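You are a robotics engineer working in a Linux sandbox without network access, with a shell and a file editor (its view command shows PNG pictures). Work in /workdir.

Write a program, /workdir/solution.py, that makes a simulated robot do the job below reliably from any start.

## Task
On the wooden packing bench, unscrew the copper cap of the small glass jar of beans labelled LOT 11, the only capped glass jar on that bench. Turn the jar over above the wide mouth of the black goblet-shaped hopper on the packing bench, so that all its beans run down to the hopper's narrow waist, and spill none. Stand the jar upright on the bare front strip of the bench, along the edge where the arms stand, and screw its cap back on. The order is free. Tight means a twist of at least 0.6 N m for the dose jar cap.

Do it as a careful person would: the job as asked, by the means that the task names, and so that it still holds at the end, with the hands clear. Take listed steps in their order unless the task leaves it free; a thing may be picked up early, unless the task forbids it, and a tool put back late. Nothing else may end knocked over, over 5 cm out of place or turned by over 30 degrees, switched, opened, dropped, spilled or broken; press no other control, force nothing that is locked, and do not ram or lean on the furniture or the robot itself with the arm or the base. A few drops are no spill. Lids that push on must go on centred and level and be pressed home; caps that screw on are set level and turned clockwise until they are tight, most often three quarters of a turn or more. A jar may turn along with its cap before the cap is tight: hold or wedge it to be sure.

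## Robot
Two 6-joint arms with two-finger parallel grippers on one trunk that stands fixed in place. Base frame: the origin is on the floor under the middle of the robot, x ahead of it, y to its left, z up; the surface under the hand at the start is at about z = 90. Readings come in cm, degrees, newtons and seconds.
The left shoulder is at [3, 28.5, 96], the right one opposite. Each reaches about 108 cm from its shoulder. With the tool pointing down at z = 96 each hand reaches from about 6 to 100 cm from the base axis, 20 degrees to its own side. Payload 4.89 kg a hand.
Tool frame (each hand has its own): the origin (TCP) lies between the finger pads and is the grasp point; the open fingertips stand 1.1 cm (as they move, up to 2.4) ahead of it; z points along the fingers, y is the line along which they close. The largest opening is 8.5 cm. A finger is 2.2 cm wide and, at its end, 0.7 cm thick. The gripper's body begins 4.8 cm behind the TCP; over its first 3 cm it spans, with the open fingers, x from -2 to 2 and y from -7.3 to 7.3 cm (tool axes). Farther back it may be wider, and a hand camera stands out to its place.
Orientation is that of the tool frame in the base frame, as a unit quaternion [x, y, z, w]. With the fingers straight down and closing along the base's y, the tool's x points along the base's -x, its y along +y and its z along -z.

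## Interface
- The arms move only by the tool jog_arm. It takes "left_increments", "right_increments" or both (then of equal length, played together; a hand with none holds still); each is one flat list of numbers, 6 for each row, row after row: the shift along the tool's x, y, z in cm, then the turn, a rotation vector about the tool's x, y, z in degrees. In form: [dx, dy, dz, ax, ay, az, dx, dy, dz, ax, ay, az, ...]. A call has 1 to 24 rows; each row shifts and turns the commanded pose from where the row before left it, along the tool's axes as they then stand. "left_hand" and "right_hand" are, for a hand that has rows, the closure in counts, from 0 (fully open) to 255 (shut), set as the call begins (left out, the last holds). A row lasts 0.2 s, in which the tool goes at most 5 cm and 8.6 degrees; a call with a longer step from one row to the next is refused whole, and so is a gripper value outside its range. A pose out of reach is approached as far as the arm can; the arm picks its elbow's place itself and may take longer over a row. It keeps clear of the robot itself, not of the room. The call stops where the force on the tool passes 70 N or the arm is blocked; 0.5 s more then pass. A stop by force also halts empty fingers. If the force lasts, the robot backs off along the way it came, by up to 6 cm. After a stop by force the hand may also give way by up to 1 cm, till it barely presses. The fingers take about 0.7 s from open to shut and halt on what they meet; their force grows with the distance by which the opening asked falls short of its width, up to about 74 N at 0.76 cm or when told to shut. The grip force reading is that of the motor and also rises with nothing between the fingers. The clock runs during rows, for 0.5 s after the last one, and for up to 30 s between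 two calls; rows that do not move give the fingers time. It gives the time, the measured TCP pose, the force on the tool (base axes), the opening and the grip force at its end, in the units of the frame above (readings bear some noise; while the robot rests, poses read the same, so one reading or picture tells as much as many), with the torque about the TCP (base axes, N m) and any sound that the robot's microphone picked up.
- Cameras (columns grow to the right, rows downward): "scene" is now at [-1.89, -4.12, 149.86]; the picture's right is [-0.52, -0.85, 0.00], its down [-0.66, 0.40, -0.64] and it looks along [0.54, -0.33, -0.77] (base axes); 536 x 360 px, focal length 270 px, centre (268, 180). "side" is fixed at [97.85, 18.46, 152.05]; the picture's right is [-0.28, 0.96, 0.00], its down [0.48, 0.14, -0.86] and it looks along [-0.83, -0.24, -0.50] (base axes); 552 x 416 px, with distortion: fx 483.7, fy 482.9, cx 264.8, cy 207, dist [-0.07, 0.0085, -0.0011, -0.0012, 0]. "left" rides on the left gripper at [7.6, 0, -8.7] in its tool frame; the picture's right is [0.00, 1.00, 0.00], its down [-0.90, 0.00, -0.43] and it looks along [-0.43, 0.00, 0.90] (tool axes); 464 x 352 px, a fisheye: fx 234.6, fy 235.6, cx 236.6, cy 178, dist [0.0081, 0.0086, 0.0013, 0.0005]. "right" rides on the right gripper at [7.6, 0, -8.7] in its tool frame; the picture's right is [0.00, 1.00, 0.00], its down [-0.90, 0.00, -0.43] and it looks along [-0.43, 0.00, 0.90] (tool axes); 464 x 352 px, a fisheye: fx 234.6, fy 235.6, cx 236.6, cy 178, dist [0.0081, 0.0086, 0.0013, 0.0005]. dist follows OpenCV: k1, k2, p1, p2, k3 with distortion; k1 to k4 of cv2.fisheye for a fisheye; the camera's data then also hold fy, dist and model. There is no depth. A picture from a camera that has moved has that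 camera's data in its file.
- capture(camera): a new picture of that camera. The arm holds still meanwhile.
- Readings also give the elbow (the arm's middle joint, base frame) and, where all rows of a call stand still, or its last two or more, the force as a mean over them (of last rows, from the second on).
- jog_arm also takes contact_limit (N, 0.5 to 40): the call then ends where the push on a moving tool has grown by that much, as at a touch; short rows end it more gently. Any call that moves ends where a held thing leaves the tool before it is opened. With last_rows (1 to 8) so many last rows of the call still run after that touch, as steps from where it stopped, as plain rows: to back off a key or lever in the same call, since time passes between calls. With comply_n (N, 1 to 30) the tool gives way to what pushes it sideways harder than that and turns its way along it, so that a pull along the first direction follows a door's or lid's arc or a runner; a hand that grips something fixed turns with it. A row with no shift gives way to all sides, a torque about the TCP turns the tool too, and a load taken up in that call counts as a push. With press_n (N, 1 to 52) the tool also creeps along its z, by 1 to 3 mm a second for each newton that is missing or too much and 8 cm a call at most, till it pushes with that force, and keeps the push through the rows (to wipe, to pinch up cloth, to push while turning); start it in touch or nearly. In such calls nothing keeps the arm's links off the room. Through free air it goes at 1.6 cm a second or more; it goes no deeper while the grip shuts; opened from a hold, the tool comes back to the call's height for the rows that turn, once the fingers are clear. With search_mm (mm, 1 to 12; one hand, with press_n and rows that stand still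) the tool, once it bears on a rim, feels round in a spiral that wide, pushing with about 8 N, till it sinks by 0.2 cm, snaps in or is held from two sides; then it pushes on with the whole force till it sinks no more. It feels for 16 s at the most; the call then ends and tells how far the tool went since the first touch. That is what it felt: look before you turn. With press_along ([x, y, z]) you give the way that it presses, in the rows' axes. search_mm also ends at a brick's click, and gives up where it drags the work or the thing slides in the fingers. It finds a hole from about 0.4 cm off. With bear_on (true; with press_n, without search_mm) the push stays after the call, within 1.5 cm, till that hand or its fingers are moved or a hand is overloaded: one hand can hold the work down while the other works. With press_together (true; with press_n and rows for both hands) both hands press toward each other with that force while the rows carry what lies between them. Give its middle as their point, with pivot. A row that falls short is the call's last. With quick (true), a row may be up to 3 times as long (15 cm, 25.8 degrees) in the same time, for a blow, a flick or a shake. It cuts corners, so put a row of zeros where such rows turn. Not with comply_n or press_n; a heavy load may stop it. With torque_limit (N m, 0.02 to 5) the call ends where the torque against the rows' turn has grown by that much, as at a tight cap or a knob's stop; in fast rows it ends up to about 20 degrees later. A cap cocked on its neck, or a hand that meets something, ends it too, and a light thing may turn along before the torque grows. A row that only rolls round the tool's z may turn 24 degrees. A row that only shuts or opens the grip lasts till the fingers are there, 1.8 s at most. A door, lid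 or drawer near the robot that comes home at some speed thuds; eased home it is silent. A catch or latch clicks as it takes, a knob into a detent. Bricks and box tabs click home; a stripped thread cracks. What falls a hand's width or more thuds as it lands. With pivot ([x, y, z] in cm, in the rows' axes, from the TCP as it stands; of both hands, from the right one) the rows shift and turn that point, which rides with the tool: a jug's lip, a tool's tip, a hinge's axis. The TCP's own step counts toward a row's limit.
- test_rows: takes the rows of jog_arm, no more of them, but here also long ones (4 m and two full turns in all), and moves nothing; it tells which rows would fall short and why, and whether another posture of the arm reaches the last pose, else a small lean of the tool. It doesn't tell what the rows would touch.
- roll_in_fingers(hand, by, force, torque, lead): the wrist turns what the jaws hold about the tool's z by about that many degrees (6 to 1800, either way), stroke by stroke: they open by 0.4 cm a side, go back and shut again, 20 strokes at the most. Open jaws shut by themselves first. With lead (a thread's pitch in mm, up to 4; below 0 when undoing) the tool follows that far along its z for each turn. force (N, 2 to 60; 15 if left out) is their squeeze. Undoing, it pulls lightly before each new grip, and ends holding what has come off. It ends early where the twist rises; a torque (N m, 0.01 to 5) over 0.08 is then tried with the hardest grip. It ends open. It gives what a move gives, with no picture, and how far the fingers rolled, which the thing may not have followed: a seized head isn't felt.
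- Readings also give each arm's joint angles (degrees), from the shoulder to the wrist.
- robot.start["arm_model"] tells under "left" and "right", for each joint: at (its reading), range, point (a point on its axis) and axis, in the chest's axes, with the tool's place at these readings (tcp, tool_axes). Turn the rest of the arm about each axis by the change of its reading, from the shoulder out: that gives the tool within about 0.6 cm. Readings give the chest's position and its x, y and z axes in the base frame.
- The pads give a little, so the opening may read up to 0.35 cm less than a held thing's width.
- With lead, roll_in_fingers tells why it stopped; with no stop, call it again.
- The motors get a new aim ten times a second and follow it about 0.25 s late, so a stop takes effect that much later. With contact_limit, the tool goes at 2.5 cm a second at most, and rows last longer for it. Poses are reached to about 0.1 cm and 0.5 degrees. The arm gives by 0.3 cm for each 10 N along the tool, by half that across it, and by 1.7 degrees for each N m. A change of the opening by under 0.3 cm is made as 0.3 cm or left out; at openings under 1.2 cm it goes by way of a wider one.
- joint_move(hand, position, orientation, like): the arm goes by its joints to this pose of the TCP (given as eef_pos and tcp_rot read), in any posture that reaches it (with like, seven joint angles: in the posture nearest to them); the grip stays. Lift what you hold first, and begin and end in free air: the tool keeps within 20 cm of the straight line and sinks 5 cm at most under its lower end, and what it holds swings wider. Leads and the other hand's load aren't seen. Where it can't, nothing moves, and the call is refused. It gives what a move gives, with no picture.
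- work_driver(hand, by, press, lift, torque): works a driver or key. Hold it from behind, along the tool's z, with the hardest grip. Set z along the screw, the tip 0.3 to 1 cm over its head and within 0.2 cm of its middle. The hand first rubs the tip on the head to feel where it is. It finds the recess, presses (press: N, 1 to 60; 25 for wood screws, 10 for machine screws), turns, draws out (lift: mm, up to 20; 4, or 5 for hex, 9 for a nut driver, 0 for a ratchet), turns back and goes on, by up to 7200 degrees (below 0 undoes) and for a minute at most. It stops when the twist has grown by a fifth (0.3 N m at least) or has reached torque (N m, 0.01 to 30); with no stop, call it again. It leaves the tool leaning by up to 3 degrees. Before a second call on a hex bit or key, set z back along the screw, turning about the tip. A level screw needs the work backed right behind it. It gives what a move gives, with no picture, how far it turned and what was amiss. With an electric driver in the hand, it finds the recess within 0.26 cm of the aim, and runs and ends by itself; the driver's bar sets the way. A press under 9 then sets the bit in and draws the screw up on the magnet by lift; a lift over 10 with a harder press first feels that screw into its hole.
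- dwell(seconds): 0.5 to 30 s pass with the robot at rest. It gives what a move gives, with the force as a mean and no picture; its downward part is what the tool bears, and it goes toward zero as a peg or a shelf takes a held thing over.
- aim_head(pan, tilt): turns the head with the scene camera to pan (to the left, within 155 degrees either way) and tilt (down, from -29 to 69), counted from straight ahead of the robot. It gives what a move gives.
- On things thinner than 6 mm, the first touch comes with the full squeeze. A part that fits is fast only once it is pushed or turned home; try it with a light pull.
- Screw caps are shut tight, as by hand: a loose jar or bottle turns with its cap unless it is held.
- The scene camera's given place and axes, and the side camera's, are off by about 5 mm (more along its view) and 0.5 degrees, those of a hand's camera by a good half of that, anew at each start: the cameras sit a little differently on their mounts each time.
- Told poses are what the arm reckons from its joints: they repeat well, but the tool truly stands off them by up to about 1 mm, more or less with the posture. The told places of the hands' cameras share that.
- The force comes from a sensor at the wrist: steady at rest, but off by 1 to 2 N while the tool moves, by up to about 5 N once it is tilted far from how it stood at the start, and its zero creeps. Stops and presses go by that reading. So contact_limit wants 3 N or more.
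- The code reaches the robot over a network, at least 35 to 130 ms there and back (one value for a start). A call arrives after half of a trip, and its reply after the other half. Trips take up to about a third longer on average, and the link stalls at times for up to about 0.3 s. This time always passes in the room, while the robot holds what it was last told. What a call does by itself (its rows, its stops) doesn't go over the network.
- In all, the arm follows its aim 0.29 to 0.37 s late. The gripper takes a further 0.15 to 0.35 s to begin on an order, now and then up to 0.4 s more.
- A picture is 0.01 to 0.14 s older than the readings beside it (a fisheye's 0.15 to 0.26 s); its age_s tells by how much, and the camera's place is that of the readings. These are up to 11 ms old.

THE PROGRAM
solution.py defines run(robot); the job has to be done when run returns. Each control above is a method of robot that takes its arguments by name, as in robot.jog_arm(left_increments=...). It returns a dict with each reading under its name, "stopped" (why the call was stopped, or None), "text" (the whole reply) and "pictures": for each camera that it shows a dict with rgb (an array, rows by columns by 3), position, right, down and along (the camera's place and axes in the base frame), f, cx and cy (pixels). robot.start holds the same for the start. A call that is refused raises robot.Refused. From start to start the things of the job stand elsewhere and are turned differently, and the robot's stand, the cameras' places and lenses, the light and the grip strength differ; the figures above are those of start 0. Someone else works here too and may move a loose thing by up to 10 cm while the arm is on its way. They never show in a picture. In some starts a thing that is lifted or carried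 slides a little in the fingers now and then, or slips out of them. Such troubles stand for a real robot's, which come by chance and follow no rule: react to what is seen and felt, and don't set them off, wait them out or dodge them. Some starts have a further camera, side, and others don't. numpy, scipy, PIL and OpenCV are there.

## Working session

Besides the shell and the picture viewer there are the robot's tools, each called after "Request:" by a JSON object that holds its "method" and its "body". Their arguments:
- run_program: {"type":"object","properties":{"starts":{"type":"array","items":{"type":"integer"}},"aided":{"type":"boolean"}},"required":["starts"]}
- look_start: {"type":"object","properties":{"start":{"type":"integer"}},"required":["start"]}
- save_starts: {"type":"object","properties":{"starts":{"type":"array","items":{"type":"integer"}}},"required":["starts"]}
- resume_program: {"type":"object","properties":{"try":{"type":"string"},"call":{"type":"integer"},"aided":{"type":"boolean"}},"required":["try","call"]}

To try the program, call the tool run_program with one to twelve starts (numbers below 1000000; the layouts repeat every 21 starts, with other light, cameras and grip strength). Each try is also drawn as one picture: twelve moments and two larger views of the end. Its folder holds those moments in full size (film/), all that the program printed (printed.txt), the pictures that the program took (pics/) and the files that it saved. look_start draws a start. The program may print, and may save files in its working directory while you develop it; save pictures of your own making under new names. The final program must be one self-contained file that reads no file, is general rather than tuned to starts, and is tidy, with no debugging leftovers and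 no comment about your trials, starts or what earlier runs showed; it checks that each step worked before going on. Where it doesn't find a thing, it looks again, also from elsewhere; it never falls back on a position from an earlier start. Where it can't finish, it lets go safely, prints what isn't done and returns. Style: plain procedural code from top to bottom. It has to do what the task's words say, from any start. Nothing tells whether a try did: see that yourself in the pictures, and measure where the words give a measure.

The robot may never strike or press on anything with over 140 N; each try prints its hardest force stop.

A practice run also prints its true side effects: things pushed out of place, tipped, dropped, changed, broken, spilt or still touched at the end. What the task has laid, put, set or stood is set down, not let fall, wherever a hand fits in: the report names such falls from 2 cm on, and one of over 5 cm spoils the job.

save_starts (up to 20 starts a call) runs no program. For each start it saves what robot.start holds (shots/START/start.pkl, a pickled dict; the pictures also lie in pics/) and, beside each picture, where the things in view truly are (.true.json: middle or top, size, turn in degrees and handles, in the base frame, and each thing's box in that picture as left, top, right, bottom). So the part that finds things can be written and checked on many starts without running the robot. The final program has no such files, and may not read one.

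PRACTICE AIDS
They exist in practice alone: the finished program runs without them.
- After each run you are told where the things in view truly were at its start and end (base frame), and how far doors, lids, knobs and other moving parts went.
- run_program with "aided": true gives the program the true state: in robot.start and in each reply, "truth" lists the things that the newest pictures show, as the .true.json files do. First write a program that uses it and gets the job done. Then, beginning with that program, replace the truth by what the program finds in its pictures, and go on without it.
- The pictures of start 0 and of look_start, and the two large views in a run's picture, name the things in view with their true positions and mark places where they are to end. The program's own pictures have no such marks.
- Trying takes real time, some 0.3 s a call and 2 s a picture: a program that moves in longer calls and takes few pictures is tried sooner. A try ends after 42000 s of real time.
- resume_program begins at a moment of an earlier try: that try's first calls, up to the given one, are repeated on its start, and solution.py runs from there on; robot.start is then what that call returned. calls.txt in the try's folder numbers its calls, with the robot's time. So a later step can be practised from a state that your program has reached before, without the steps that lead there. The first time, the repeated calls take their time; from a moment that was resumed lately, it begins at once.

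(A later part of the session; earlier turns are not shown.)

View /workdir/v/a.png

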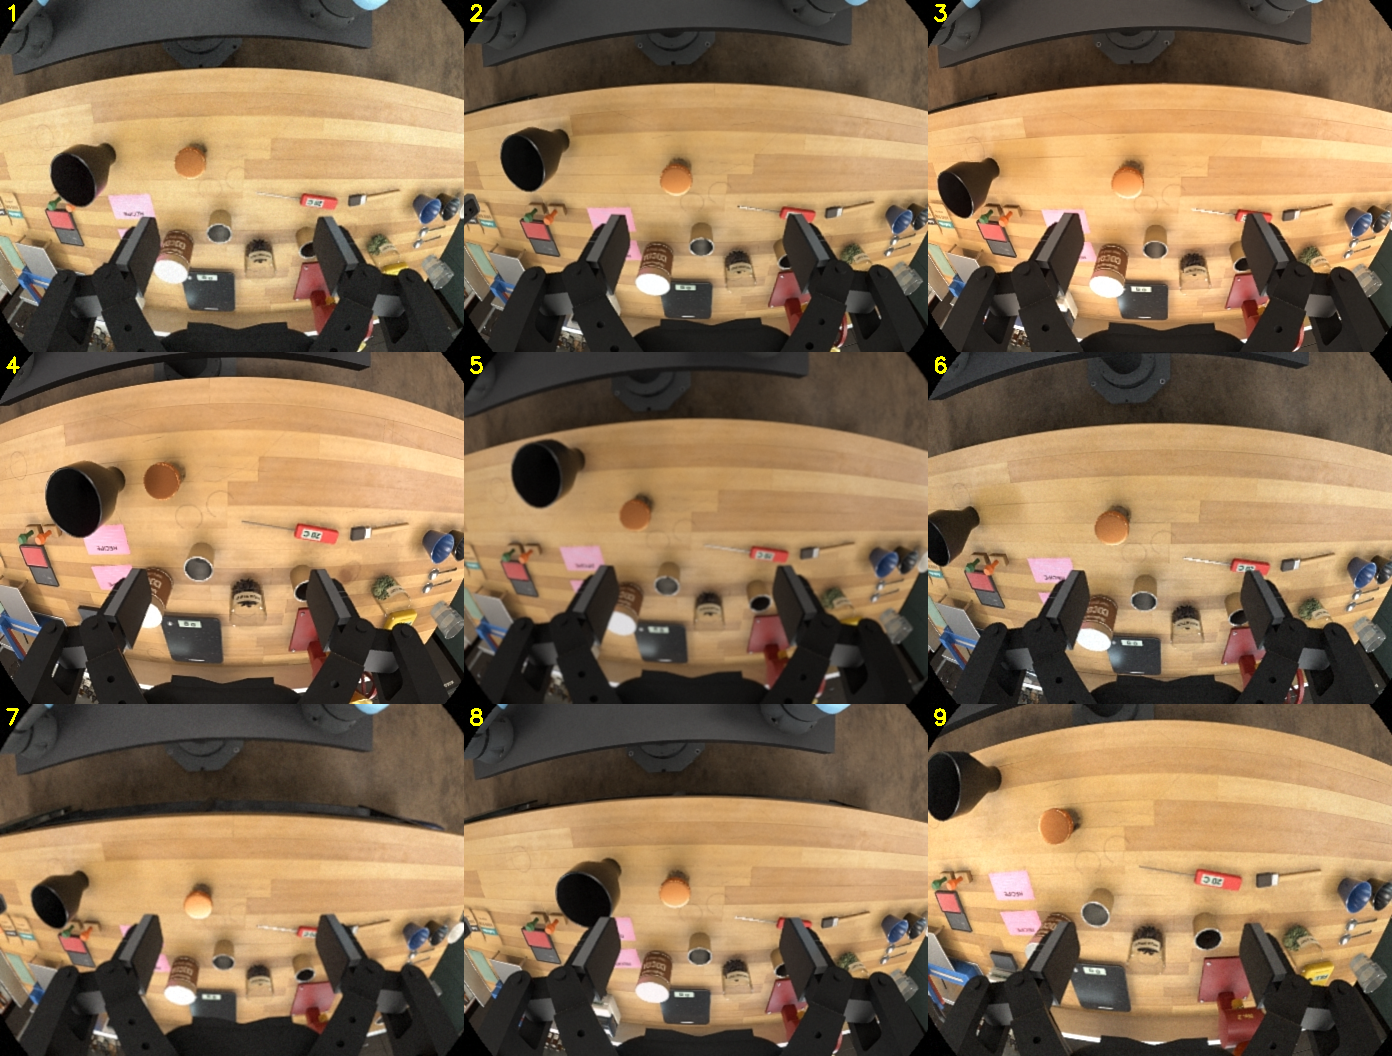

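View /workdir/v/b.png

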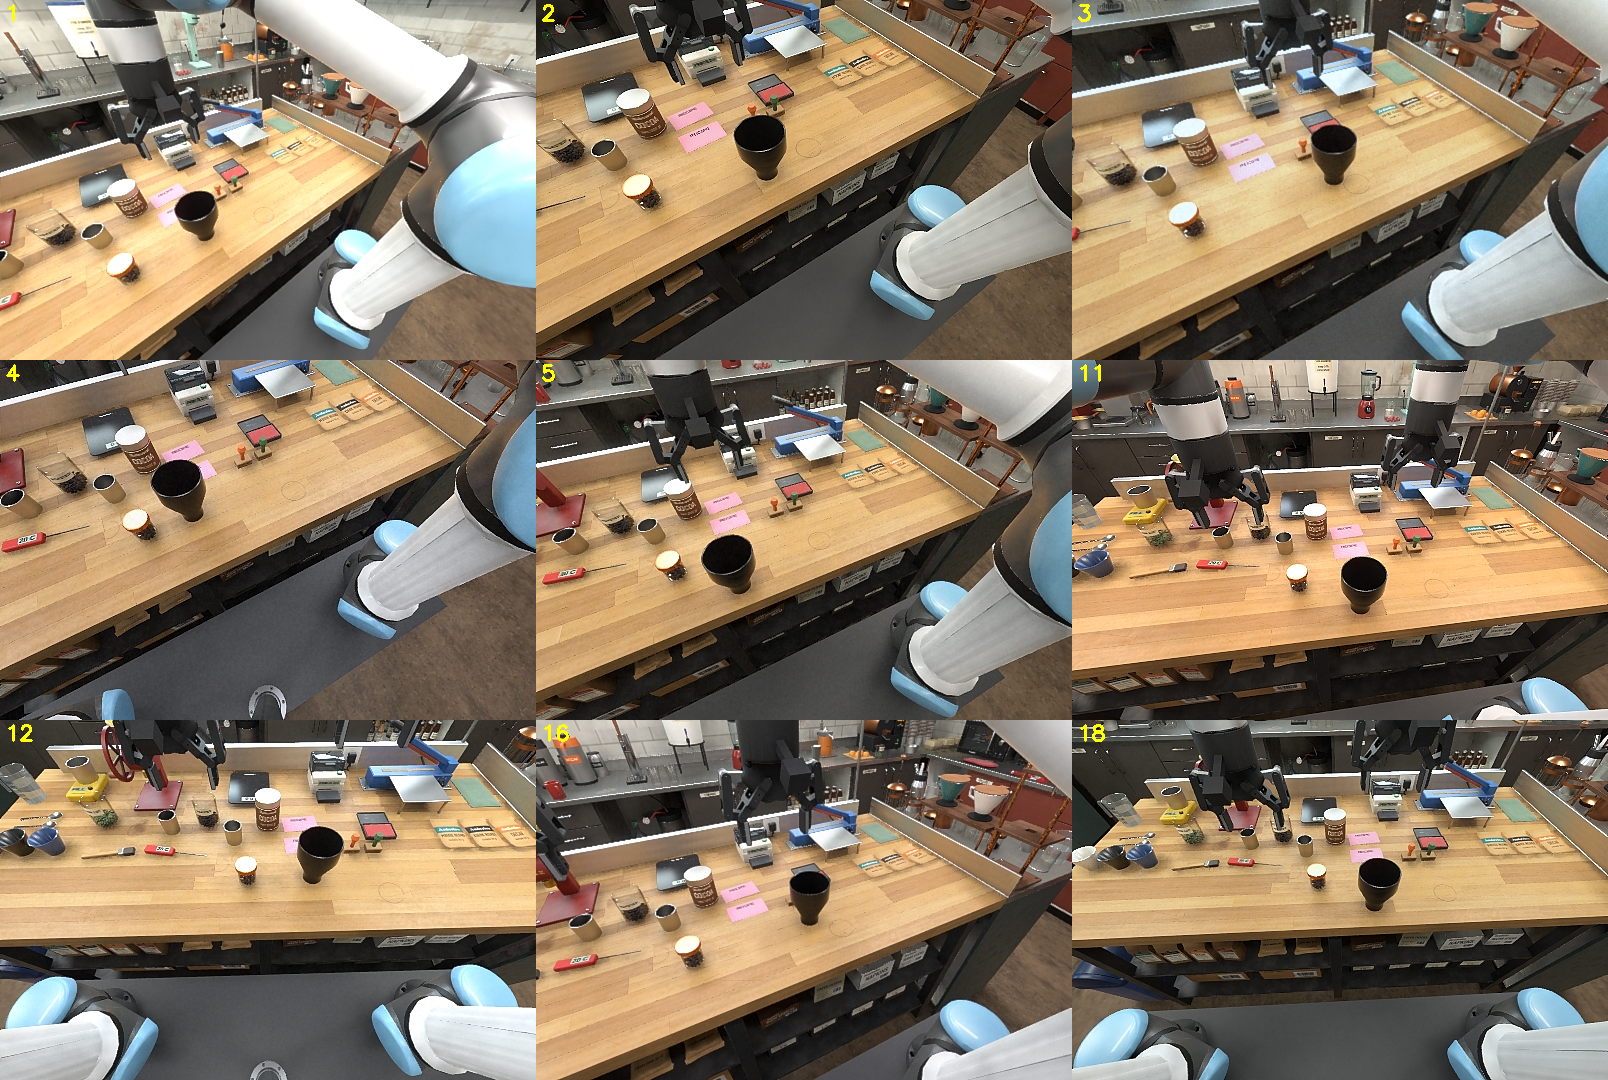

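View /workdir/v/c.png

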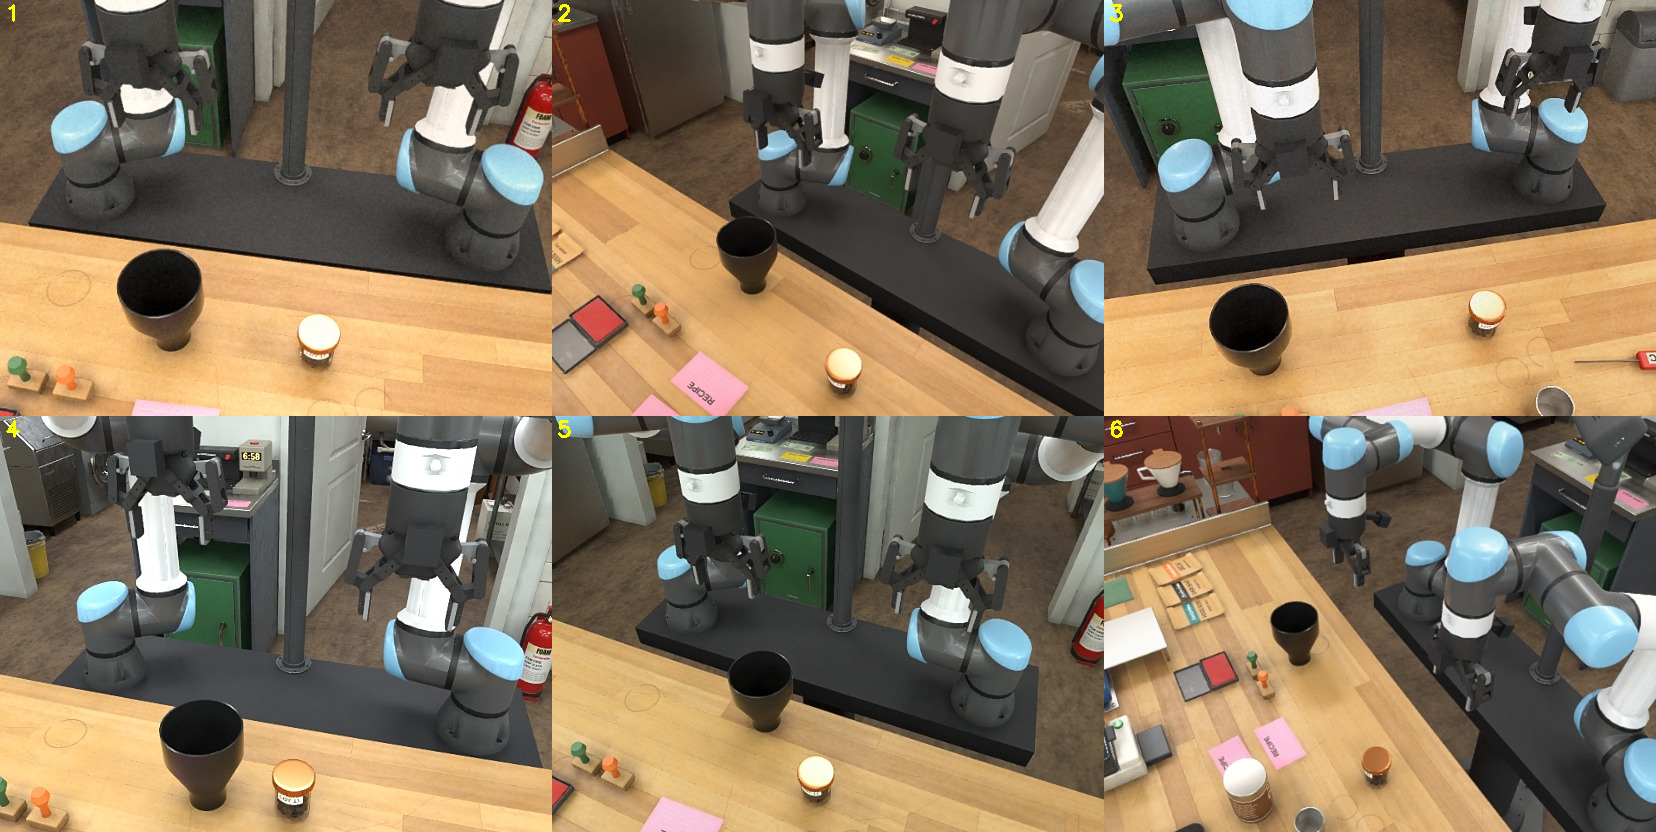

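```bash
cd /workdir; cat > kin.py <<'E'
import pickle,numpy as np
from scipy.spatial.transform import Rotation as Rot
from scipy.optimize import least_squares
d=pickle.load(open('/workdir/shots/0/start.pkl','rb'))
AM=d['arm_model']; C=np.array([0,0,96.])
def fk(hand,q,pts=False):
    m=AM[hand]; R=np.eye(3); t=np.zeros(3); P=[]
    for i in range(7):
        p=np.array(m['point'][i]); P.append(R@p+t+C)
        a=np.array(m['axis'][i])
        if not a.any(): continue
        r=Rot.from_rotvec(a/np.linalg.norm(a)*np.radians(q[i]-m['at'][i])).as_matrix()
        t=t+R@(p-r@p); R=R@r
    out=(R@np.array(m['tcp'])+t+C, R@np.array(m['tool_axes']).T)
    return out+(np.array(P),) if pts else out
def ik(hand,p,R,q0):
    idx=[0,1,3,4,5,6]
    def f(x):
        q=np.zeros(7);q[idx]=x;a,b=fk(hand,q)
        return np.r_[a-p,30*Rot.from_matrix(b@R.T).as_rotvec()]
    s=least_squares(f,np.array(q0,float)[idx]);q=np.zeros(7);q[idx]=s.x
    return q,np.linalg.norm(s.fun)
def side(head,pitch,roll=0):
    h,p=np.radians([head,pitch])
    z=np.array([np.cos(h)*np.cos(p),np.sin(h)*np.cos(p),-np.sin(p)])
    x=np.array([np.cos(h)*np.sin(p),np.sin(h)*np.sin(p),np.cos(p)])
    return np.c_[x,np.cross(z,x),z]@Rot.from_euler('z',roll,degrees=True).as_matrix()
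if __name__=='__main__':
    np.set_printoptions(precision=1,suppress=True,linewidth=200)
    for nm,q0 in (('unflip',[40,20,0,130,200,90,170]),('flip',[40,20,0,120,60,-90,0])):
      for head in (-30,-45,-60,-75,-90):
        for p in ([38,12,93.5],[48,10,93.5],[53,5,93.5],[37,0,113],[55,-31,113]):
            q,e=ik('left',np.array(p),side(head,12),q0)
            P=fk('left',q,True)[2]
            print(nm,head,p,q,round(e,2),'elbow',P[3],'w1',P[4],'w2',P[5])
E
python3 kin.py
```

```text
unflip -30 [38, 12, 93.5] [ 19.1  49.    0.  157.3 284.1  79.4 177.7] 0.0 elbow [ 36.1  30.8 123.9] w1 [19.6 36.5 88.8] w2 [15.5 24.5 88.8]
unflip -30 [48, 10, 93.5] [ 16.1  41.7   0.  144.4 263.7  76.4 177.1] 0.0 elbow [ 33.   33.5 127.7] w1 [29.  34.6 88.8] w2 [25.4 22.4 88.8]
unflip -30 [53, 5, 93.5] [ 22.   41.6   0.  133.  252.5  82.2 178.3] 0.0 elbow [ 31.9  30.8 127.8] w1 [35.3 29.4 88.8] w2 [30.5 17.6 88.8]
unflip -30 [37, 0, 113] [ 46.    2.5   0.  137.9 217.9 105.7 183.4] 0.0 elbow [  6.8  40.2 138.5] w1 [ 24.1  22.2 108.3] w2 [ 15.   13.4 108.3]
unflip -30 [55, -31, 113] [ 53.6  43.6   0.   74.5 195.1 113.  185.2] 0.0 elbow [ 22.8  18.  126.8] w1 [ 43.4  -9.8 108.3] w2 [ 33.1 -17.3 108.3]
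unflip -45 [38, 12, 93.5] [ -0.5  52.9   0.  160.7 286.7  45.7 168. ] 0.0 elbow [ 39.9  41.6 121.6] w1 [18.2 41.4 89. ] w2 [18.3 28.7 89. ]
unflip -45 [48, 10, 93.5] [  4.1  41.5   0.  145.2 261.   50.2 169.8] 0.0 elbow [ 34.   39.3 127.8] w1 [29.5 39.6 88.9] w2 [28.6 26.9 88.9]
unflip -45 [53, 5, 93.5] [ 12.2  41.4   0.  133.8 251.   58.  172.4] 0.0 elbow [ 33.3  35.4 127.9] w1 [36.5 34.7 88.8] w2 [33.9 22.3 88.8]
unflip -45 [37, 0, 113] [ 33.   -1.8   0.  142.3 218.2  78.3 177.5] 0.0 elbow [  4.5  42.2 138.5] w1 [ 25.4  28.5 108.3] w2 [ 18.5  17.9 108.3]
unflip -45 [55, -31, 113] [ 48.2  40.6   0.   80.1 198.7  93.2 180.7] 0.0 elbow [ 23.9  20.9 128.3] w1 [ 46.3  -4.2 108.3] w2 [ 36.9 -12.7 108.3]
unflip -60 [38, 12, 93.5] [-11.8  48.4   0.  161.6 265.9  21.7 147.8] 0.0 elbow [ 37.3  47.8 124.2] w1 [18.1 43.8 90.3] w2 [20.7 31.4 90.3]
unflip -60 [48, 10, 93.5] [ -3.7  39.8   0.  143.4 247.6  28.8 157.2] 0.0 elbow [ 33.2  43.  128.7] w1 [31.  42.9 89.5] w2 [31.8 30.2 89.5]
unflip -60 [53, 5, 93.5] [  4.9  41.1   0.  131.5 242.3  36.7 163.4] 0.0 elbow [ 33.8  38.9 128. ] w1 [38.8 38.5 89.2] w2 [37.7 25.8 89.2]
unflip -60 [37, 0, 113] [ 20.5  -3.2   0.  143.2 214.6  51.6 170.3] 0.0 elbow [  3.6  42.2 138.4] w1 [ 27.1  33.3 108.4] w2 [ 22.7  21.4 108.4]
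unflip -60 [55, -31, 113] [ 42.7  39.8   0.   81.4 198.7  73.1 176.3] 0.0 elbow [ 25.5  23.  128.6] w1 [ 50.2   0.3 108.3] w2 [ 41.6  -9.  108.3]
unflip -75 [38, 12, 93.5] [-14.6  13.9   0.  161.6 177.6  12.   92.1] 0.0 elbow [ 16.1  43.9 137.3] w1 [19.  44.7 98.2] w2 [22.2 32.4 98.2]
unflip -75 [48, 10, 93.5] [ -7.   32.    0.  142.7 208.   14.4 124.2] 0.0 elbow [ 28.4  44.  132.1] w1 [32.  44.5 93. ] w2 [33.6 31.9 93. ]
unflip -75 [53, 5, 93.5] [  1.   39.2   0.  128.8 220.4  19.9 144.1] 0.0 elbow [ 32.8  40.8 129. ] w1 [41.  40.7 90.6] w2 [40.8 28.  90.6]
unflip -75 [37, 0, 113] [ 12.3  -2.2   0.  141.  204.   29.6 158. ] 0.0 elbow [  4.2  41.7 138.5] w1 [ 29.5  36.2 109. ] w2 [ 26.8  23.8 109. ]
unflip -75 [55, -31, 113] [ 37.7  41.3   0.   78.7 195.   53.7 171. ] 0.0 elbow [ 27.7  24.3 127.9] w1 [ 54.6   3.5 108.4] w2 [ 46.8  -6.5 108.4]
unflip -90 [38, 12, 93.5] [-13.1   1.6   0.  144.8  99.6  17.7  41.8] 0.0 elbow [  7.3  41.6 138.5] w1 [ 28.5  46.5 105.8] w2 [ 31.3  34.1 105.8]
unflip -90 [48, 10, 93.5] [ -7.   15.7   0.  132.8 118.5  13.9  59.3] 0.0 elbow [ 17.5  42.7 136.9] w1 [ 37.8  45.2 103.5] w2 [ 39.4  32.6 103.5]
unflip -90 [53, 5, 93.5] [ -0.1  27.4   0.  126.2 153.2  12.   89.5] 0.0 elbow [ 25.6  41.3 133.7] w1 [43.  41.4 98.6] w2 [43.  28.7 98.6]
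unflip -90 [37, 0, 113] [  8.7  -5.4   0.  137.1 167.3  14.8 126.5] 0.0 elbow [  2.   41.9 138.3] w1 [ 30.9  37.5 112.2] w2 [ 29.   24.9 112.2]
unflip -90 [55, -31, 113] [ 34.1  44.3   0.   72.5 186.1  35.9 162.9] 0.0 elbow [ 30.2  24.8 126.4] w1 [ 59.2   5.2 108.7] w2 [ 52.1  -5.3 108.7]
flip -30 [38, 12, 93.5] [ 19.1  -9.1   0.  148.3  37.  -79.3  -2.3] 0.0 elbow [ -0.6  43.5 138. ] w1 [ 23.6  35.2 108.3] w2 [ 19.5  23.2 108.3]
flip -30 [48, 10, 93.5] [ 16.1   4.4   0.  135.7  37.8 -76.4  -2.9] 0.0 elbow [  8.9  40.4 138.4] w1 [ 33.1  33.5 108.3] w2 [ 29.6  21.3 108.3]
flip -30 [53, 5, 93.5] [ 22.   13.3   0.  124.5  35.7 -82.2  -1.7] 0.0 elbow [ 14.8  37.7 137.4] w1 [ 39.2  27.8 108.3] w2 [ 34.4  16.1 108.3]
flip -30 [37, 0, 113] [  46.    -9.1    0.   114.1    2.6 -105.6    3.4] 0.0 elbow [  0.8  46.3 138. ] w1 [ 27.1  19.1 127.8] w2 [ 18.   10.3 127.8]
flip -30 [55, -31, 113] [  53.6   43.4    0.    45.3  -14.4 -113.     5.2] 0.0 elbow [ 22.8  18.1 126.9] w1 [ 46.1 -13.4 127.8] w2 [ 35.8 -21.  127.8]
flip -45 [38, 12, 93.5] [ -0.6 -10.2   0.  149.5  32.4 -45.7 -12. ] 0.0 elbow [ -1.5  41.2 137.8] w1 [ 24.   41.5 108.1] w2 [ 24.2  28.8 108.1]
flip -45 [48, 10, 93.5] [  4.1   5.3   0.  135.   34.6 -50.2 -10.2] 0.0 elbow [  9.9  41.  138.3] w1 [ 34.9  39.2 108.2] w2 [ 34.   26.6 108.2]
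flip -45 [53, 5, 93.5] [ 12.2  13.6   0.  124.2  33.7 -58.   -7.6] 0.0 elbow [ 15.6  39.2 137.3] w1 [ 41.3  33.6 108.2] w2 [ 38.7  21.2 108.2]
flip -45 [37, 0, 113] [ 33.  -13.9   0.  117.8   1.7 -78.3  -2.5] 0.0 elbow [ -2.9  47.  137.3] w1 [ 29.   26.2 127.8] w2 [ 22.   15.6 127.8]
flip -45 [55, -31, 113] [ 48.2  38.3   0.   53.9  -9.8 -93.2   0.7] 0.0 elbow [ 23.   21.9 129.3] w1 [ 49.1  -7.3 127.8] w2 [ 39.6 -15.8 127.8]
flip -60 [38, 12, 93.5] [-11.8   0.5   0.  143.5  19.8 -21.7 -32.2] 0.0 elbow [  6.5  41.4 138.5] w1 [ 29.1  46.1 106.8] w2 [ 31.7  33.7 106.8]
flip -60 [48, 10, 93.5] [ -3.7  11.6   0.  128.5  24.5 -28.7 -22.8] 0.0 elbow [ 14.6  41.8 137.6] w1 [ 39.7  43.5 107.6] w2 [ 40.5  30.8 107.6]
flip -60 [53, 5, 93.5] [  4.9  17.9   0.  118.8  26.4 -36.7 -16.6] 0.0 elbow [ 19.   40.2 136.4] w1 [ 45.7  37.9 107.9] w2 [ 44.6  25.2 107.9]
flip -60 [37, 0, 113] [ 20.5 -13.4   0.  117.7  -1.1 -51.6  -9.7] 0.0 elbow [ -3.5  44.8 137.3] w1 [ 32.1  31.5 127.7] w2 [ 27.7  19.6 127.7]
flip -60 [55, -31, 113] [ 42.7  37.6   0.   55.2  -9.8 -73.1  -3.7] 0.0 elbow [ 24.6  23.9 129.7] w1 [ 53.4  -2.6 127.8] w2 [ 44.8 -12.  127.8]
flip -75 [38, 12, 93.5] [-14.6  24.2   0.  132.  -21.7 -12.  -87.9] 0.0 elbow [ 23.1  45.7 134.8] w1 [38.4 49.7 98.9] w2 [41.5 37.4 98.9]
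flip -75 [48, 10, 93.5] [ -7.   25.2   0.  115.6  -5.8 -14.4 -55.8] 0.0 elbow [ 24.1  43.5 134.4] w1 [ 48.6  46.5 104. ] w2 [ 50.2  33.9 104. ]
flip -75 [53, 5, 93.5] [  1.   26.9   0.  107.5   6.8 -19.9 -35.9] 0.0 elbow [ 25.2  41.  133.9] w1 [ 53.2  40.5 106.5] w2 [ 53.   27.8 106.5]
flip -75 [37, 0, 113] [ 12.3  -6.8   0.  113.2  -8.4 -29.6 -22. ] 0.0 elbow [  1.   42.4 138.2] w1 [ 37.7  34.4 127.1] w2 [ 35.   22.  127.1]
flip -75 [55, -31, 113] [ 37.7  41.2   0.   49.3 -14.5 -53.7  -9. ] 0.0 elbow [ 27.7  24.3 128. ] w1 [ 58.7   0.3 127.7] w2 [ 50.9  -9.7 127.7]
flip -90 [38, 12, 93.5] [-13.1   1.6   0.  144.8  99.6  17.7  41.8] 0.0 elbow [  7.3  41.6 138.5] w1 [ 28.5  46.5 105.8] w2 [ 31.3  34.1 105.8]
flip -90 [48, 10, 93.5] [ -7.   15.7   0.  132.8 118.5  13.9  59.3] 0.0 elbow [ 17.5  42.7 136.9] w1 [ 37.8  45.2 103.5] w2 [ 39.4  32.6 103.5]
flip -90 [53, 5, 93.5] [ -0.1  27.4   0.  126.2 153.2  12.   89.5] 0.0 elbow [ 25.6  41.3 133.7] w1 [43.  41.4 98.6] w2 [43.  28.7 98.6]
flip -90 [37, 0, 113] [  8.7   6.9   0.  104.6 -33.  -14.8 -53.5] 0.0 elbow [ 10.9  40.5 138.2] w1 [ 47.   35.  123.8] w2 [ 45.1  22.4 123.8]
flip -90 [55, -31, 113] [ 34.1  50.5   0.   33.  -27.2 -35.9 -17.1] 0.0 elbow [ 32.8  23.  123. ] w1 [ 65.1   1.2 127.4] w2 [ 57.9  -9.3 127.4]
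```

```bash
cd /workdir; cat > lib.py <<'E'
import numpy as np, cv2, pickle
from scipy.spatial.transform import Rotation as Rot
np.set_printoptions(precision=2,suppress=True,linewidth=200)
UP=np.array([0,0,1.])
S={}
def note(r):
    S['r']=r; return r
def pose(hand):
    r=S['r']; return np.array(r[hand+'_eef_pos']),Rot.from_quat(r[hand+'_tcp_rot']).as_matrix()
def side(head,pitch,roll=0):
    h,p=np.radians([head,pitch])
    z=np.array([np.cos(h)*np.cos(p),np.sin(h)*np.cos(p),-np.sin(p)])
    x=np.array([np.cos(h)*np.sin(p),np.sin(h)*np.sin(p),np.cos(p)])
    return np.c_[x,np.cross(z,x),z]@Rot.from_euler('z',roll,degrees=True).as_matrix()
def down(cam_head):
    h=np.radians(cam_head); x=np.array([np.cos(h),np.sin(h),0]); z=-UP
    return np.c_[x,np.cross(z,x),z]
def rows_through(p,R,way,step=3.,turn=7.):
    rows=[]
    for p1,R1 in way:
        p1=np.array(p1,float); R1=R if R1 is None else R1
        w=Rot.from_matrix(R.T@R1).as_rotvec(degrees=True)
        n=max(1,int(np.ceil(max(np.linalg.norm(p1-p)/step,np.linalg.norm(w)/turn))))
        d=(p1-p)/n; dR=Rot.from_rotvec(w/n,degrees=True).as_matrix()
        for i in range(n):
            rows.append(np.r_[R.T@d,w/n]); R=R@dR
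        p=p1
    return rows
def play(robot,hand,rows,grip=None,**kw):
    for i in range(0,len(rows),24):
        a={hand+'_increments':[float(v) for r in rows[i:i+24] for v in r]}
        if grip is not None: a[hand+'_hand']=int(grip)
        r=note(robot.jog_arm(**a,**kw))
        if r['stopped']: print('STOP',r['stopped']); break
    return r
def move(robot,hand,*way,step=3.,turn=7.,**kw):
    return play(robot,hand,rows_through(*pose(hand),way,step,turn),**kw)
def grip(robot,hand,c,n=1):
    return play(robot,hand,[np.zeros(6)]*n,grip=c)
def show(tag,hand):
    r=S['r']; p,R=pose(hand)
    print(tag,'t',r['t'],hand,p,'z',R[:,2]*100,'x',R[:,0]*100,'F',r[hand+'_force'],'T',r[hand+'_torque'],'w',r[hand+'_gripper_width'],r[hand+'_grip_force'],'q',r[hand+'_joint angles'])
def snap(robot,cam,name=None):
    r=robot.capture(camera=cam)
    if name: pickle.dump(r,open(name+'.pkl','wb'))
    return r
def truth(r,name):
    for t in r.get('truth',[]):
        if t['name']==name: return t
E
cat > head.sh <<'E'
#!/bin/bash
cat /workdir/lib.py $1 > /workdir/solution.py
E
chmod +x head.sh
cat > e1.py <<'E'
def run(robot):
    note(robot.start)
    jar=np.array(truth(robot.start,'single dose jar')['centre'])
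    R=side(-40,12); g=np.r_[jar[:2],93.6]
    p0=g-R[:,2]*10+UP*16
    r=note(robot.joint_move(hand='left',position=list(p0),orientation=list(Rot.from_matrix(R).as_quat()),like=[10,0,0,130,35,-60,0]))
    print(r['text']); print(r.keys())
    r=move(robot,'left',(g-R[:,2]*10,R)); print(r['text']); print(r.keys(), r['pictures'].keys())
    r=snap(robot,'left'); print(r['text']); print(r.keys())
    r=move(robot,'left',(g,R)); show('at',"left")
    r=grip(robot,'left',255); print(r['text'])
    snap(robot,'left'); snap(robot,'side')
    r=note(robot.aim_head(pan=15,tilt=48)); print(r['text'])
    snap(robot,'scene')
    move(robot,'right',(np.r_[jar[:2],112],down(-70)))
    show('r','right')
    snap(robot,'right'); r=snap(robot,'side');snap(robot,'left');snap(robot,'scene')
    print(r['truth'])
E
./head.sh e1.py
```

```text
(no output)
```

Request:
{"method": "run_program", "body": {"starts": [3], "aided": true}}

```text
start 3: the program ran to its end; ended at 15 s after 14 calls; force stops 0; side effects: dose jar is still touched; picture: runs/003_start3/film.png
truly, at the start (base frame, cm): single dose jar middle [48.0, 10.0, 93.7], turned 90.0 degrees; spare hopper middle [47.4, -29.0, 97.5], turned -94.0 degrees; bench edge top [42.5, 5.0, 90.0], turned -90.0 degrees; dose jar cap middle [48.0, 10.0, 97.1], turned 90.0 degrees; decaf stamp middle [60.0, -25.0, 93.5], turned -90.0 degrees; passed stamp middle [60.0, -32.5, 93.5], turned -90.0 degrees; index card middle [63.0, -9.0, 90.1], turned -87.0 degrees
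truly, at the end (base frame, cm): single dose jar middle [48.0, 10.0, 93.8], turned 90.0 degrees; spare hopper middle [47.4, -29.0, 97.5], turned -94.0 degrees; bench edge top [42.5, 5.0, 90.0], turned -90.0 degrees; dose jar cap middle [48.0, 10.0, 97.1], turned 90.0 degrees; dosing cup middle [66.0, 15.0, 93.3], turned -90.0 degrees; index card middle [63.0, -9.0, 90.1], turned -87.0 degrees; caddy tin middle [74.0, 3.0, 96.0], turned -90.0 degrees; roasted bean jar middle [76.0, 25.0, 95.0], turned -90.0 degrees; index card middle [74.0, -9.0, 90.1], turned -84.0 degrees; probe thermometer middle [59.9, 34.3, 90.9], turned -100.0 degrees; cup of grounds middle [72.0, 38.0, 93.3], turned -90.0 degrees; decaf stamp middle [60.0, -25.0, 93.5], turned -90.0 degrees; coffee pillow bag middle [50.3, 18.4, 51.1]; passed stamp middle [60.0, -32.5, 93.5], turned -90.0 degrees
.89, 138.41]
right_eef_pos: [43.45, -18.92, 126.1]
right_tcp_rot: [0.0, 1.0, 0.0, 0.0]
right_force: [0.4, 0.1, -0.2]
right_torque: [-0.04, 0.06, 0.0]
right_gripper_width: 8.51
right_grip_force: 0.1
right_joint angles: [13.9, -7.2, 0.0, 79.2, 72.0, 90.0, 13.9]
right_elbow: [0.61, -42.6, 138.19]
chest position: [-0.02, 0.01, 96.0]
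chest axes: [[1.0, 0.0, 0.0001], [0.0, 1.0, 0.0], [-0.0001, 0.0, 1.0]]
head pan, tilt: [14.9, 48.0]
r t 14.4 right [ 48.    10.02 111.98] z [   0.16   -0.11 -100.  ] x [ 34.8  -93.75   0.16] F [0.3, -0.4, -0.3] T [0.05, 0.04, 0.03] w 8.51 0.0 q [39.6, 22.6, 0.0, 66.1, 88.7, 90.1, -70.7]
[{'name': 'single dose jar', 'centre': [48.0, 10.0, 93.8], 'size': [5.4, 5.4, 7.5], 'yaw': 90.0, 'tilt': 0, 'foot_top_z': [90.0, 97.5]}, {'name': 'spare hopper', 'centre': [47.4, -29.0, 97.5], 'size': [12.0, 12.0, 15.0], 'yaw': -94.0, 'tilt': 0, 'foot_top_z': [90.0, 105.0]}, {'name': 'bench edge', 'top': [42.5, 5.0, 90.0], 'size': [190.0, 23.0], 'yaw': -90.0}, {'name': 'dose jar cap', 'centre': [48.0, 10.0, 97.1], 'size': [6.2, 6.2, 1.4], 'yaw': 90.0, 'tilt': 0, 'foot_top_z': [96.4, 97.8]}, {'name': 'dosing cup', 'centre': [66.0, 15.0, 93.3], 'size': [6.0, 5.7, 6.5], 'yaw': -90.0, 'tilt': 0, 'foot_top_z': [90.0, 96.5]}, {'name': 'index card', 'centre': [63.0, -9.0, 90.1], 'size': [12.7, 7.6, 0.2], 'yaw': -87.0, 'tilt': 0, 'foot_top_z': [90.0, 90.2]}, {'name': 'caddy tin', 'centre': [74.0, 3.0, 96.0], 'size': [8.4, 8.4, 12.0], 'yaw': -90.0, 'tilt': 0, 'foot_top_z': [90.0, 102.0]}, {'name': 'roasted bean jar', 'centre': [76.0, 25.0, 95.0], 'size': [8.0, 8.0, 10.0], 'yaw': -90.0, 'tilt': 0, 'foot_top_z': [90.0, 100.0]}, {'name': 'index card', 'centre': [74.0, -9.0, 90.1], 'size': [12.7, 7.6, 0.2], 'yaw': -84.0, 'tilt': 0, 'foot_top_z': [90.0, 90.2]}, {'name': 'probe thermometer', 'centre': [59.9, 34.3, 90.9], 'size': [21.5, 3.2, 1.8], 'yaw': -100.0, 'tilt': 0, 'foot_top_z': [90.0, 91.8]}, {'name': 'cup of grounds', 'centre': [72.0, 38.0, 93.3], 'size': [6.0, 5.7, 6.5], 'yaw': -90.0, 'tilt': 0, 'foot_top_z': [90.0, 96.5]}, {'name': 'decaf stamp', 'centre': [60.0, -25.0, 93.5], 'size': [5.4, 3.2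, 7.0], 'yaw': -90.0, 'tilt': 0, 'foot_top_z': [90.0, 97.0]}, {'name': 'coffee pillow bag', 'centre': [50.3, 18.4, 51.1], 'corners': [[40.1, 24.2, 51.0], [40.9, 11.3, 51.0], [60.4, 12.6, 50.9], [59.6, 25.3, 50.9]], 'top_z': 52.6}, {'name': 'passed stamp', 'centre': [60.0, -32.5, 93.5], 'size': [5.4, 3.2, 7.0], 'yaw': -90.0, 'tilt': 0, 'foot_top_z': [90.0, 97.0]}]
```

```bash
cd /workdir; ls -R runs/003_start3 | head -60; cat runs/003_start3/calls.txt | cut -c1-200; grep -v -E "^(right|chest|head)" runs/003_start3/printed.txt | cut -c1-400 | head -70
```

```text
runs/003_start3:
calls.txt
film
film.png
pics
printed.txt
solution.py

runs/003_start3/film:
00_0s.png
01_0s.png
02_5s.png
03_5s.png
04_11s.png
05_11s.png
06_11s.png
07_11s.png
08_15s.png
09_15s.png
10_15s.png
11_15s.png

runs/003_start3/pics:
000_left.json
000_left.png
000_right.json
000_right.png
000_scene.json
000_scene.png
000_side.json
000_side.png
004_left.json
004_left.png
007_left.json
007_left.png
008_side.json
008_side.png
011_scene.json
011_scene.png
013_right.json
013_right.png
014_side.json
014_side.png
015_left.json
015_left.png
016_scene.json
016_scene.png
1 3.4 s joint_move
2 5.3 s jog_arm
3 5.3 s capture
4 6.8 s jog_arm
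5 8.9 s jog_arm
6 8.9 s capture
7 9.0 s capture
8 10.5 s aim_head
9 10.6 s capture
10 14.4 s jog_arm
11 14.5 s capture
12 14.6 s capture
13 14.6 s capture
14 14.7 s capture
t: 3.4
left_eef_pos: [40.48, 16.31, 111.69]
left_tcp_rot: [0.73, -0.266, 0.591, 0.217]
left_force: [2.1, -1.2, -2.0]
left_torque: [-0.14, -0.11, -0.1]
left_gripper_width: 8.51
left_grip_force: 0.2
left_joint angles: [-11.1, -30.2, 0.0, 129.8, -9.1, -40.3, -14.4]
left_elbow: [-14.8, 37.21, 132.7]
dict_keys(['stopped', 'text', 't', 'left_eef_pos', 'left_tcp_rot', 'left_force', 'left_torque', 'left_gripper_width', 'left_grip_force', 'left_joint angles', 'left_elbow', 'right_eef_pos', 'right_tcp_rot', 'right_force', 'right_torque', 'right_gripper_width', 'right_grip_force', 'right_joint angles', 'right_elbow', 'chest position', 'chest axes', 'head pan, tilt', 'truth', 'pictures'])
t: 5.3
left_eef_pos: [40.51, 16.29, 95.7]
left_tcp_rot: [0.73, -0.266, 0.592, 0.216]
left_force: [1.9, -1.1, -1.8]
left_torque: [-0.13, -0.09, -0.1]
left_gripper_width: 8.51
left_grip_force: 0.0
left_joint angles: [-11.0, -15.4, 0.0, 148.6, 24.6, -40.3, -14.3]
left_elbow: [-5.01, 39.21, 137.0]
left joints allow a turn about the tool's z of: [160.0, -190.0]
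dict_keys(['stopped', 'text', 't', 'left_eef_pos', 'left_tcp_rot', 'left_force', 'left_torque', 'left_gripper_width', 'left_grip_force', 'left_joint angles', 'left_elbow', 'right_eef_pos', 'right_tcp_rot', 'right_force', 'right_torque', 'right_gripper_width', 'right_grip_force', 'right_joint angles', 'right_elbow', "left joints allow a turn about the tool's z of", 'chest position', 'chest axes', '
taken
dict_keys(['stopped', 'text', 'taken', 'truth', 'pictures'])
at t 6.8 left [48.04 10.01 93.55] z [ 75.24 -62.42 -21.05] x [ 15.7  -14.04  97.76] F [1.8, -0.4, -2.4] T [-0.2, -0.16, -0.15] w 8.51 0.0 q [8.1, 4.3, 0.0, 135.7, 35.8, -59.2, -7.8]
t: 8.9
left_eef_pos: [48.03, 10.03, 93.56]
left_tcp_rot: [0.731, -0.266, 0.592, 0.212]
left_force: [1.6, -1.5, 1.1]
left_mean force: [1.68, -0.84, -1.01]
left_torque: [-0.06, -0.15, -0.1]
left_gripper_width: 5.35
left_grip_force: 59.7
left_joint angles: [8.0, 4.3, 0.0, 135.7, 35.9, -59.1, -7.7]
left_elbow: [9.11, 40.89, 138.41]
left joints allow a turn about the tool's z of: [160.0, -180.0]
t: 10.5
left_eef_pos: [48.03, 10.03, 93.56]
left_tcp_rot: [0.731, -0.266, 0.592, 0.212]
left_force: [1.5, -1.5, 1.1]
left_torque: [-0.05, -0.15, -0.08]
left_gripper_width: 5.35
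left_grip_force: 59.6
left_joint angles: [8.0, 4.3, 0.0, 135.7, 35.9, -59.1, -7.7]
left_elbow: [9.11, 40.89, 138.41]
r t 14.4 right [ 48.    10.02 111.98] z [   0.16   -0.11 -100.  ] x [ 34.8  -93.75   0.16] F [0.3, -0.4, -0.3] T [0.05, 0.04, 0.03] w 8.51 0.0 q [39.6, 22.6, 0.0, 66.1, 88.7, 90.1, -70.7]
[{'name': 'single dose jar', 'centre': [48.0, 10.0, 93.8], 'size': [5.4, 5.4, 7.5], 'yaw': 90.0, 'tilt': 0, 'foot_top_z': [90.0, 97.5]}, {'name': 'spare hopper', 'centre': [47.4, -29.0, 97.5], 'size': [12.0, 12.0, 15.0], 'yaw': -94.0, 'tilt': 0, 'foot_top_z': [90.0, 105.0]}, {'name': 'bench edge', 'top': [42.5, 5.0, 90.0], 'size': [190.0, 23.0], 'yaw': -90.0}, {'name': 'dose jar cap', 'centre': [4
```

```bash
cd /workdir; cat > m.py <<'E'
import sys,cv2,numpy as np
# m.py out cols scale files...
out,cols,sc=sys.argv[1],int(sys.argv[2]),float(sys.argv[3])
ims=[]
for f in sys.argv[4:]:
    crop=None
    if ':' in f: f,c=f.split(':'); crop=[int(x) for x in c.split(',')]
    im=cv2.imread(f)
    if crop: im=im[crop[1]:crop[3],crop[0]:crop[2]]
    im=cv2.resize(im,None,fx=sc,fy=sc,interpolation=cv2.INTER_CUBIC if sc>1 else cv2.INTER_AREA)
    cv2.putText(im,f.split('/')[-1][:-4],(3,12),0,0.45,(0,255,255),1); ims.append(im)
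H=max(i.shape[0] for i in ims);W=max(i.shape[1] for i in ims)
ims=[cv2.copyMakeBorder(i,0,H-i.shape[0],0,W-i.shape[1],0) for i in ims]
while len(ims)%cols: ims.append(ims[0]*0)
cv2.imwrite(out,np.vstack([np.hstack(ims[i:i+cols]) for i in range(0,len(ims),cols)]))
E
P=runs/003_start3/pics; python3 m.py v/a.png 3 1 $P/004_left.png $P/007_left.png $P/008_side.png $P/013_right.png $P/014_side.png $P/016_scene.png
```

```text
(no output)
```

View /workdir/v/a.png

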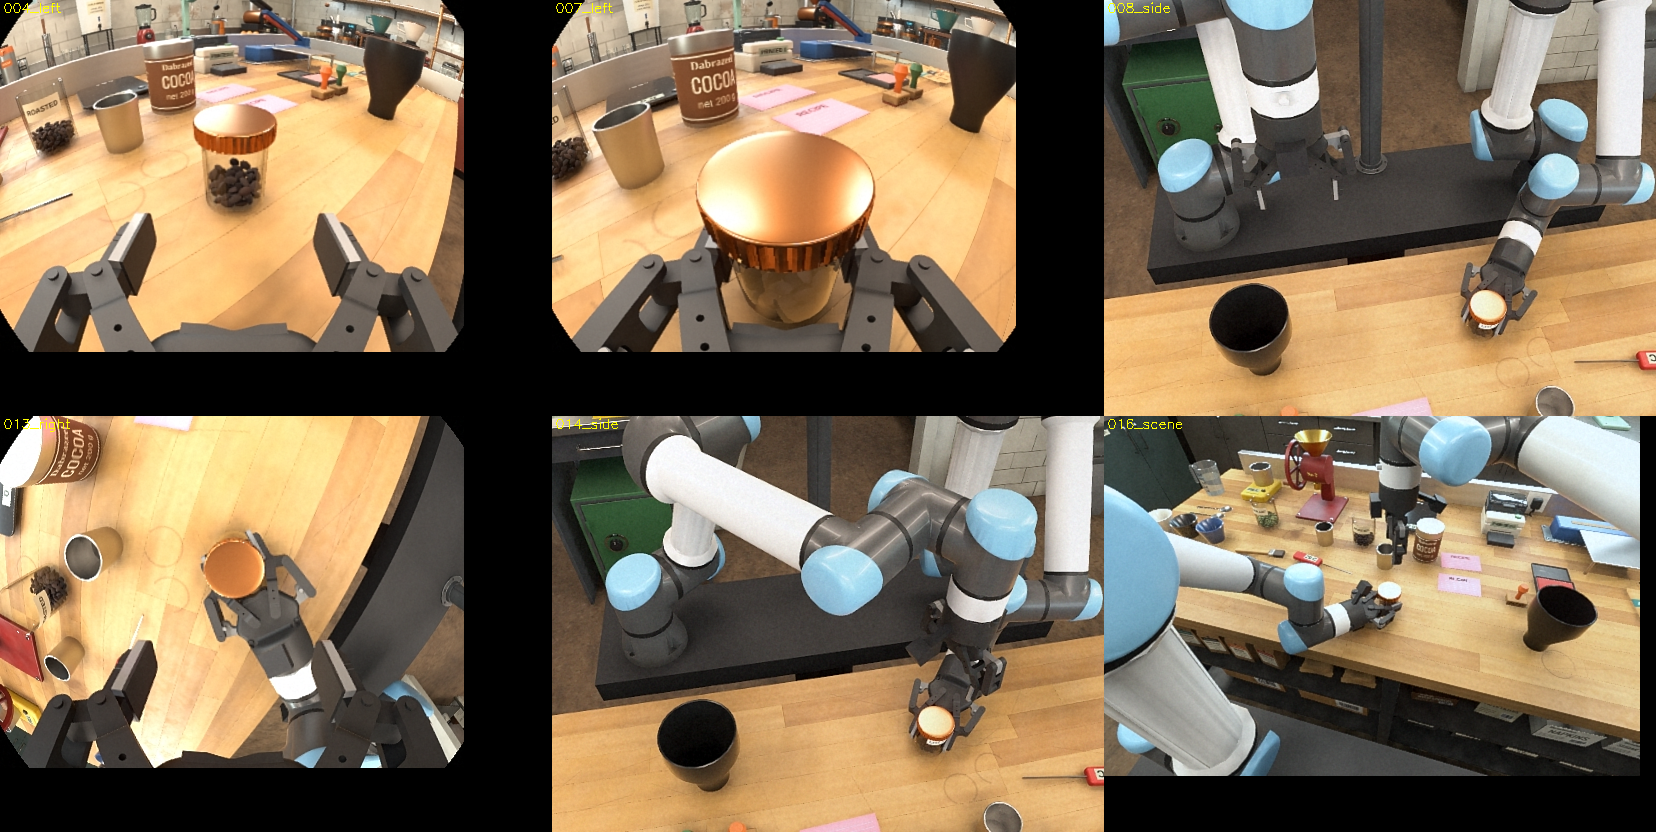

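```bash
cd /workdir; P=runs/003_start3/pics; python3 -c "
import cv2,numpy as np
g=lambda f,a,b,c,d:cv2.resize((255*(cv2.imread(f)[b:d,a:c]/255.)**0.55).astype('uint8'),(600,600),interpolation=cv2.INTER_CUBIC)
cv2.imwrite('v/a.png',np.hstack([g('$P/016_scene.png',200,10,360,170)[:, :],g('$P/013_right.png',170,90,350,270),g('$P/014_side.png',320,170,500,350)]))"; ls runs/003_start3/film; python3 -c "
import cv2;print(cv2.imread('runs/003_start3/film.png').shape,cv2.imread('runs/003_start3/film/11_15s.png').shape)"
```

```text
00_0s.png
01_0s.png
02_5s.png
03_5s.png
04_11s.png
05_11s.png
06_11s.png
07_11s.png
08_15s.png
09_15s.png
10_15s.png
11_15s.png
(1000, 1280, 3) (400, 640, 3)
```

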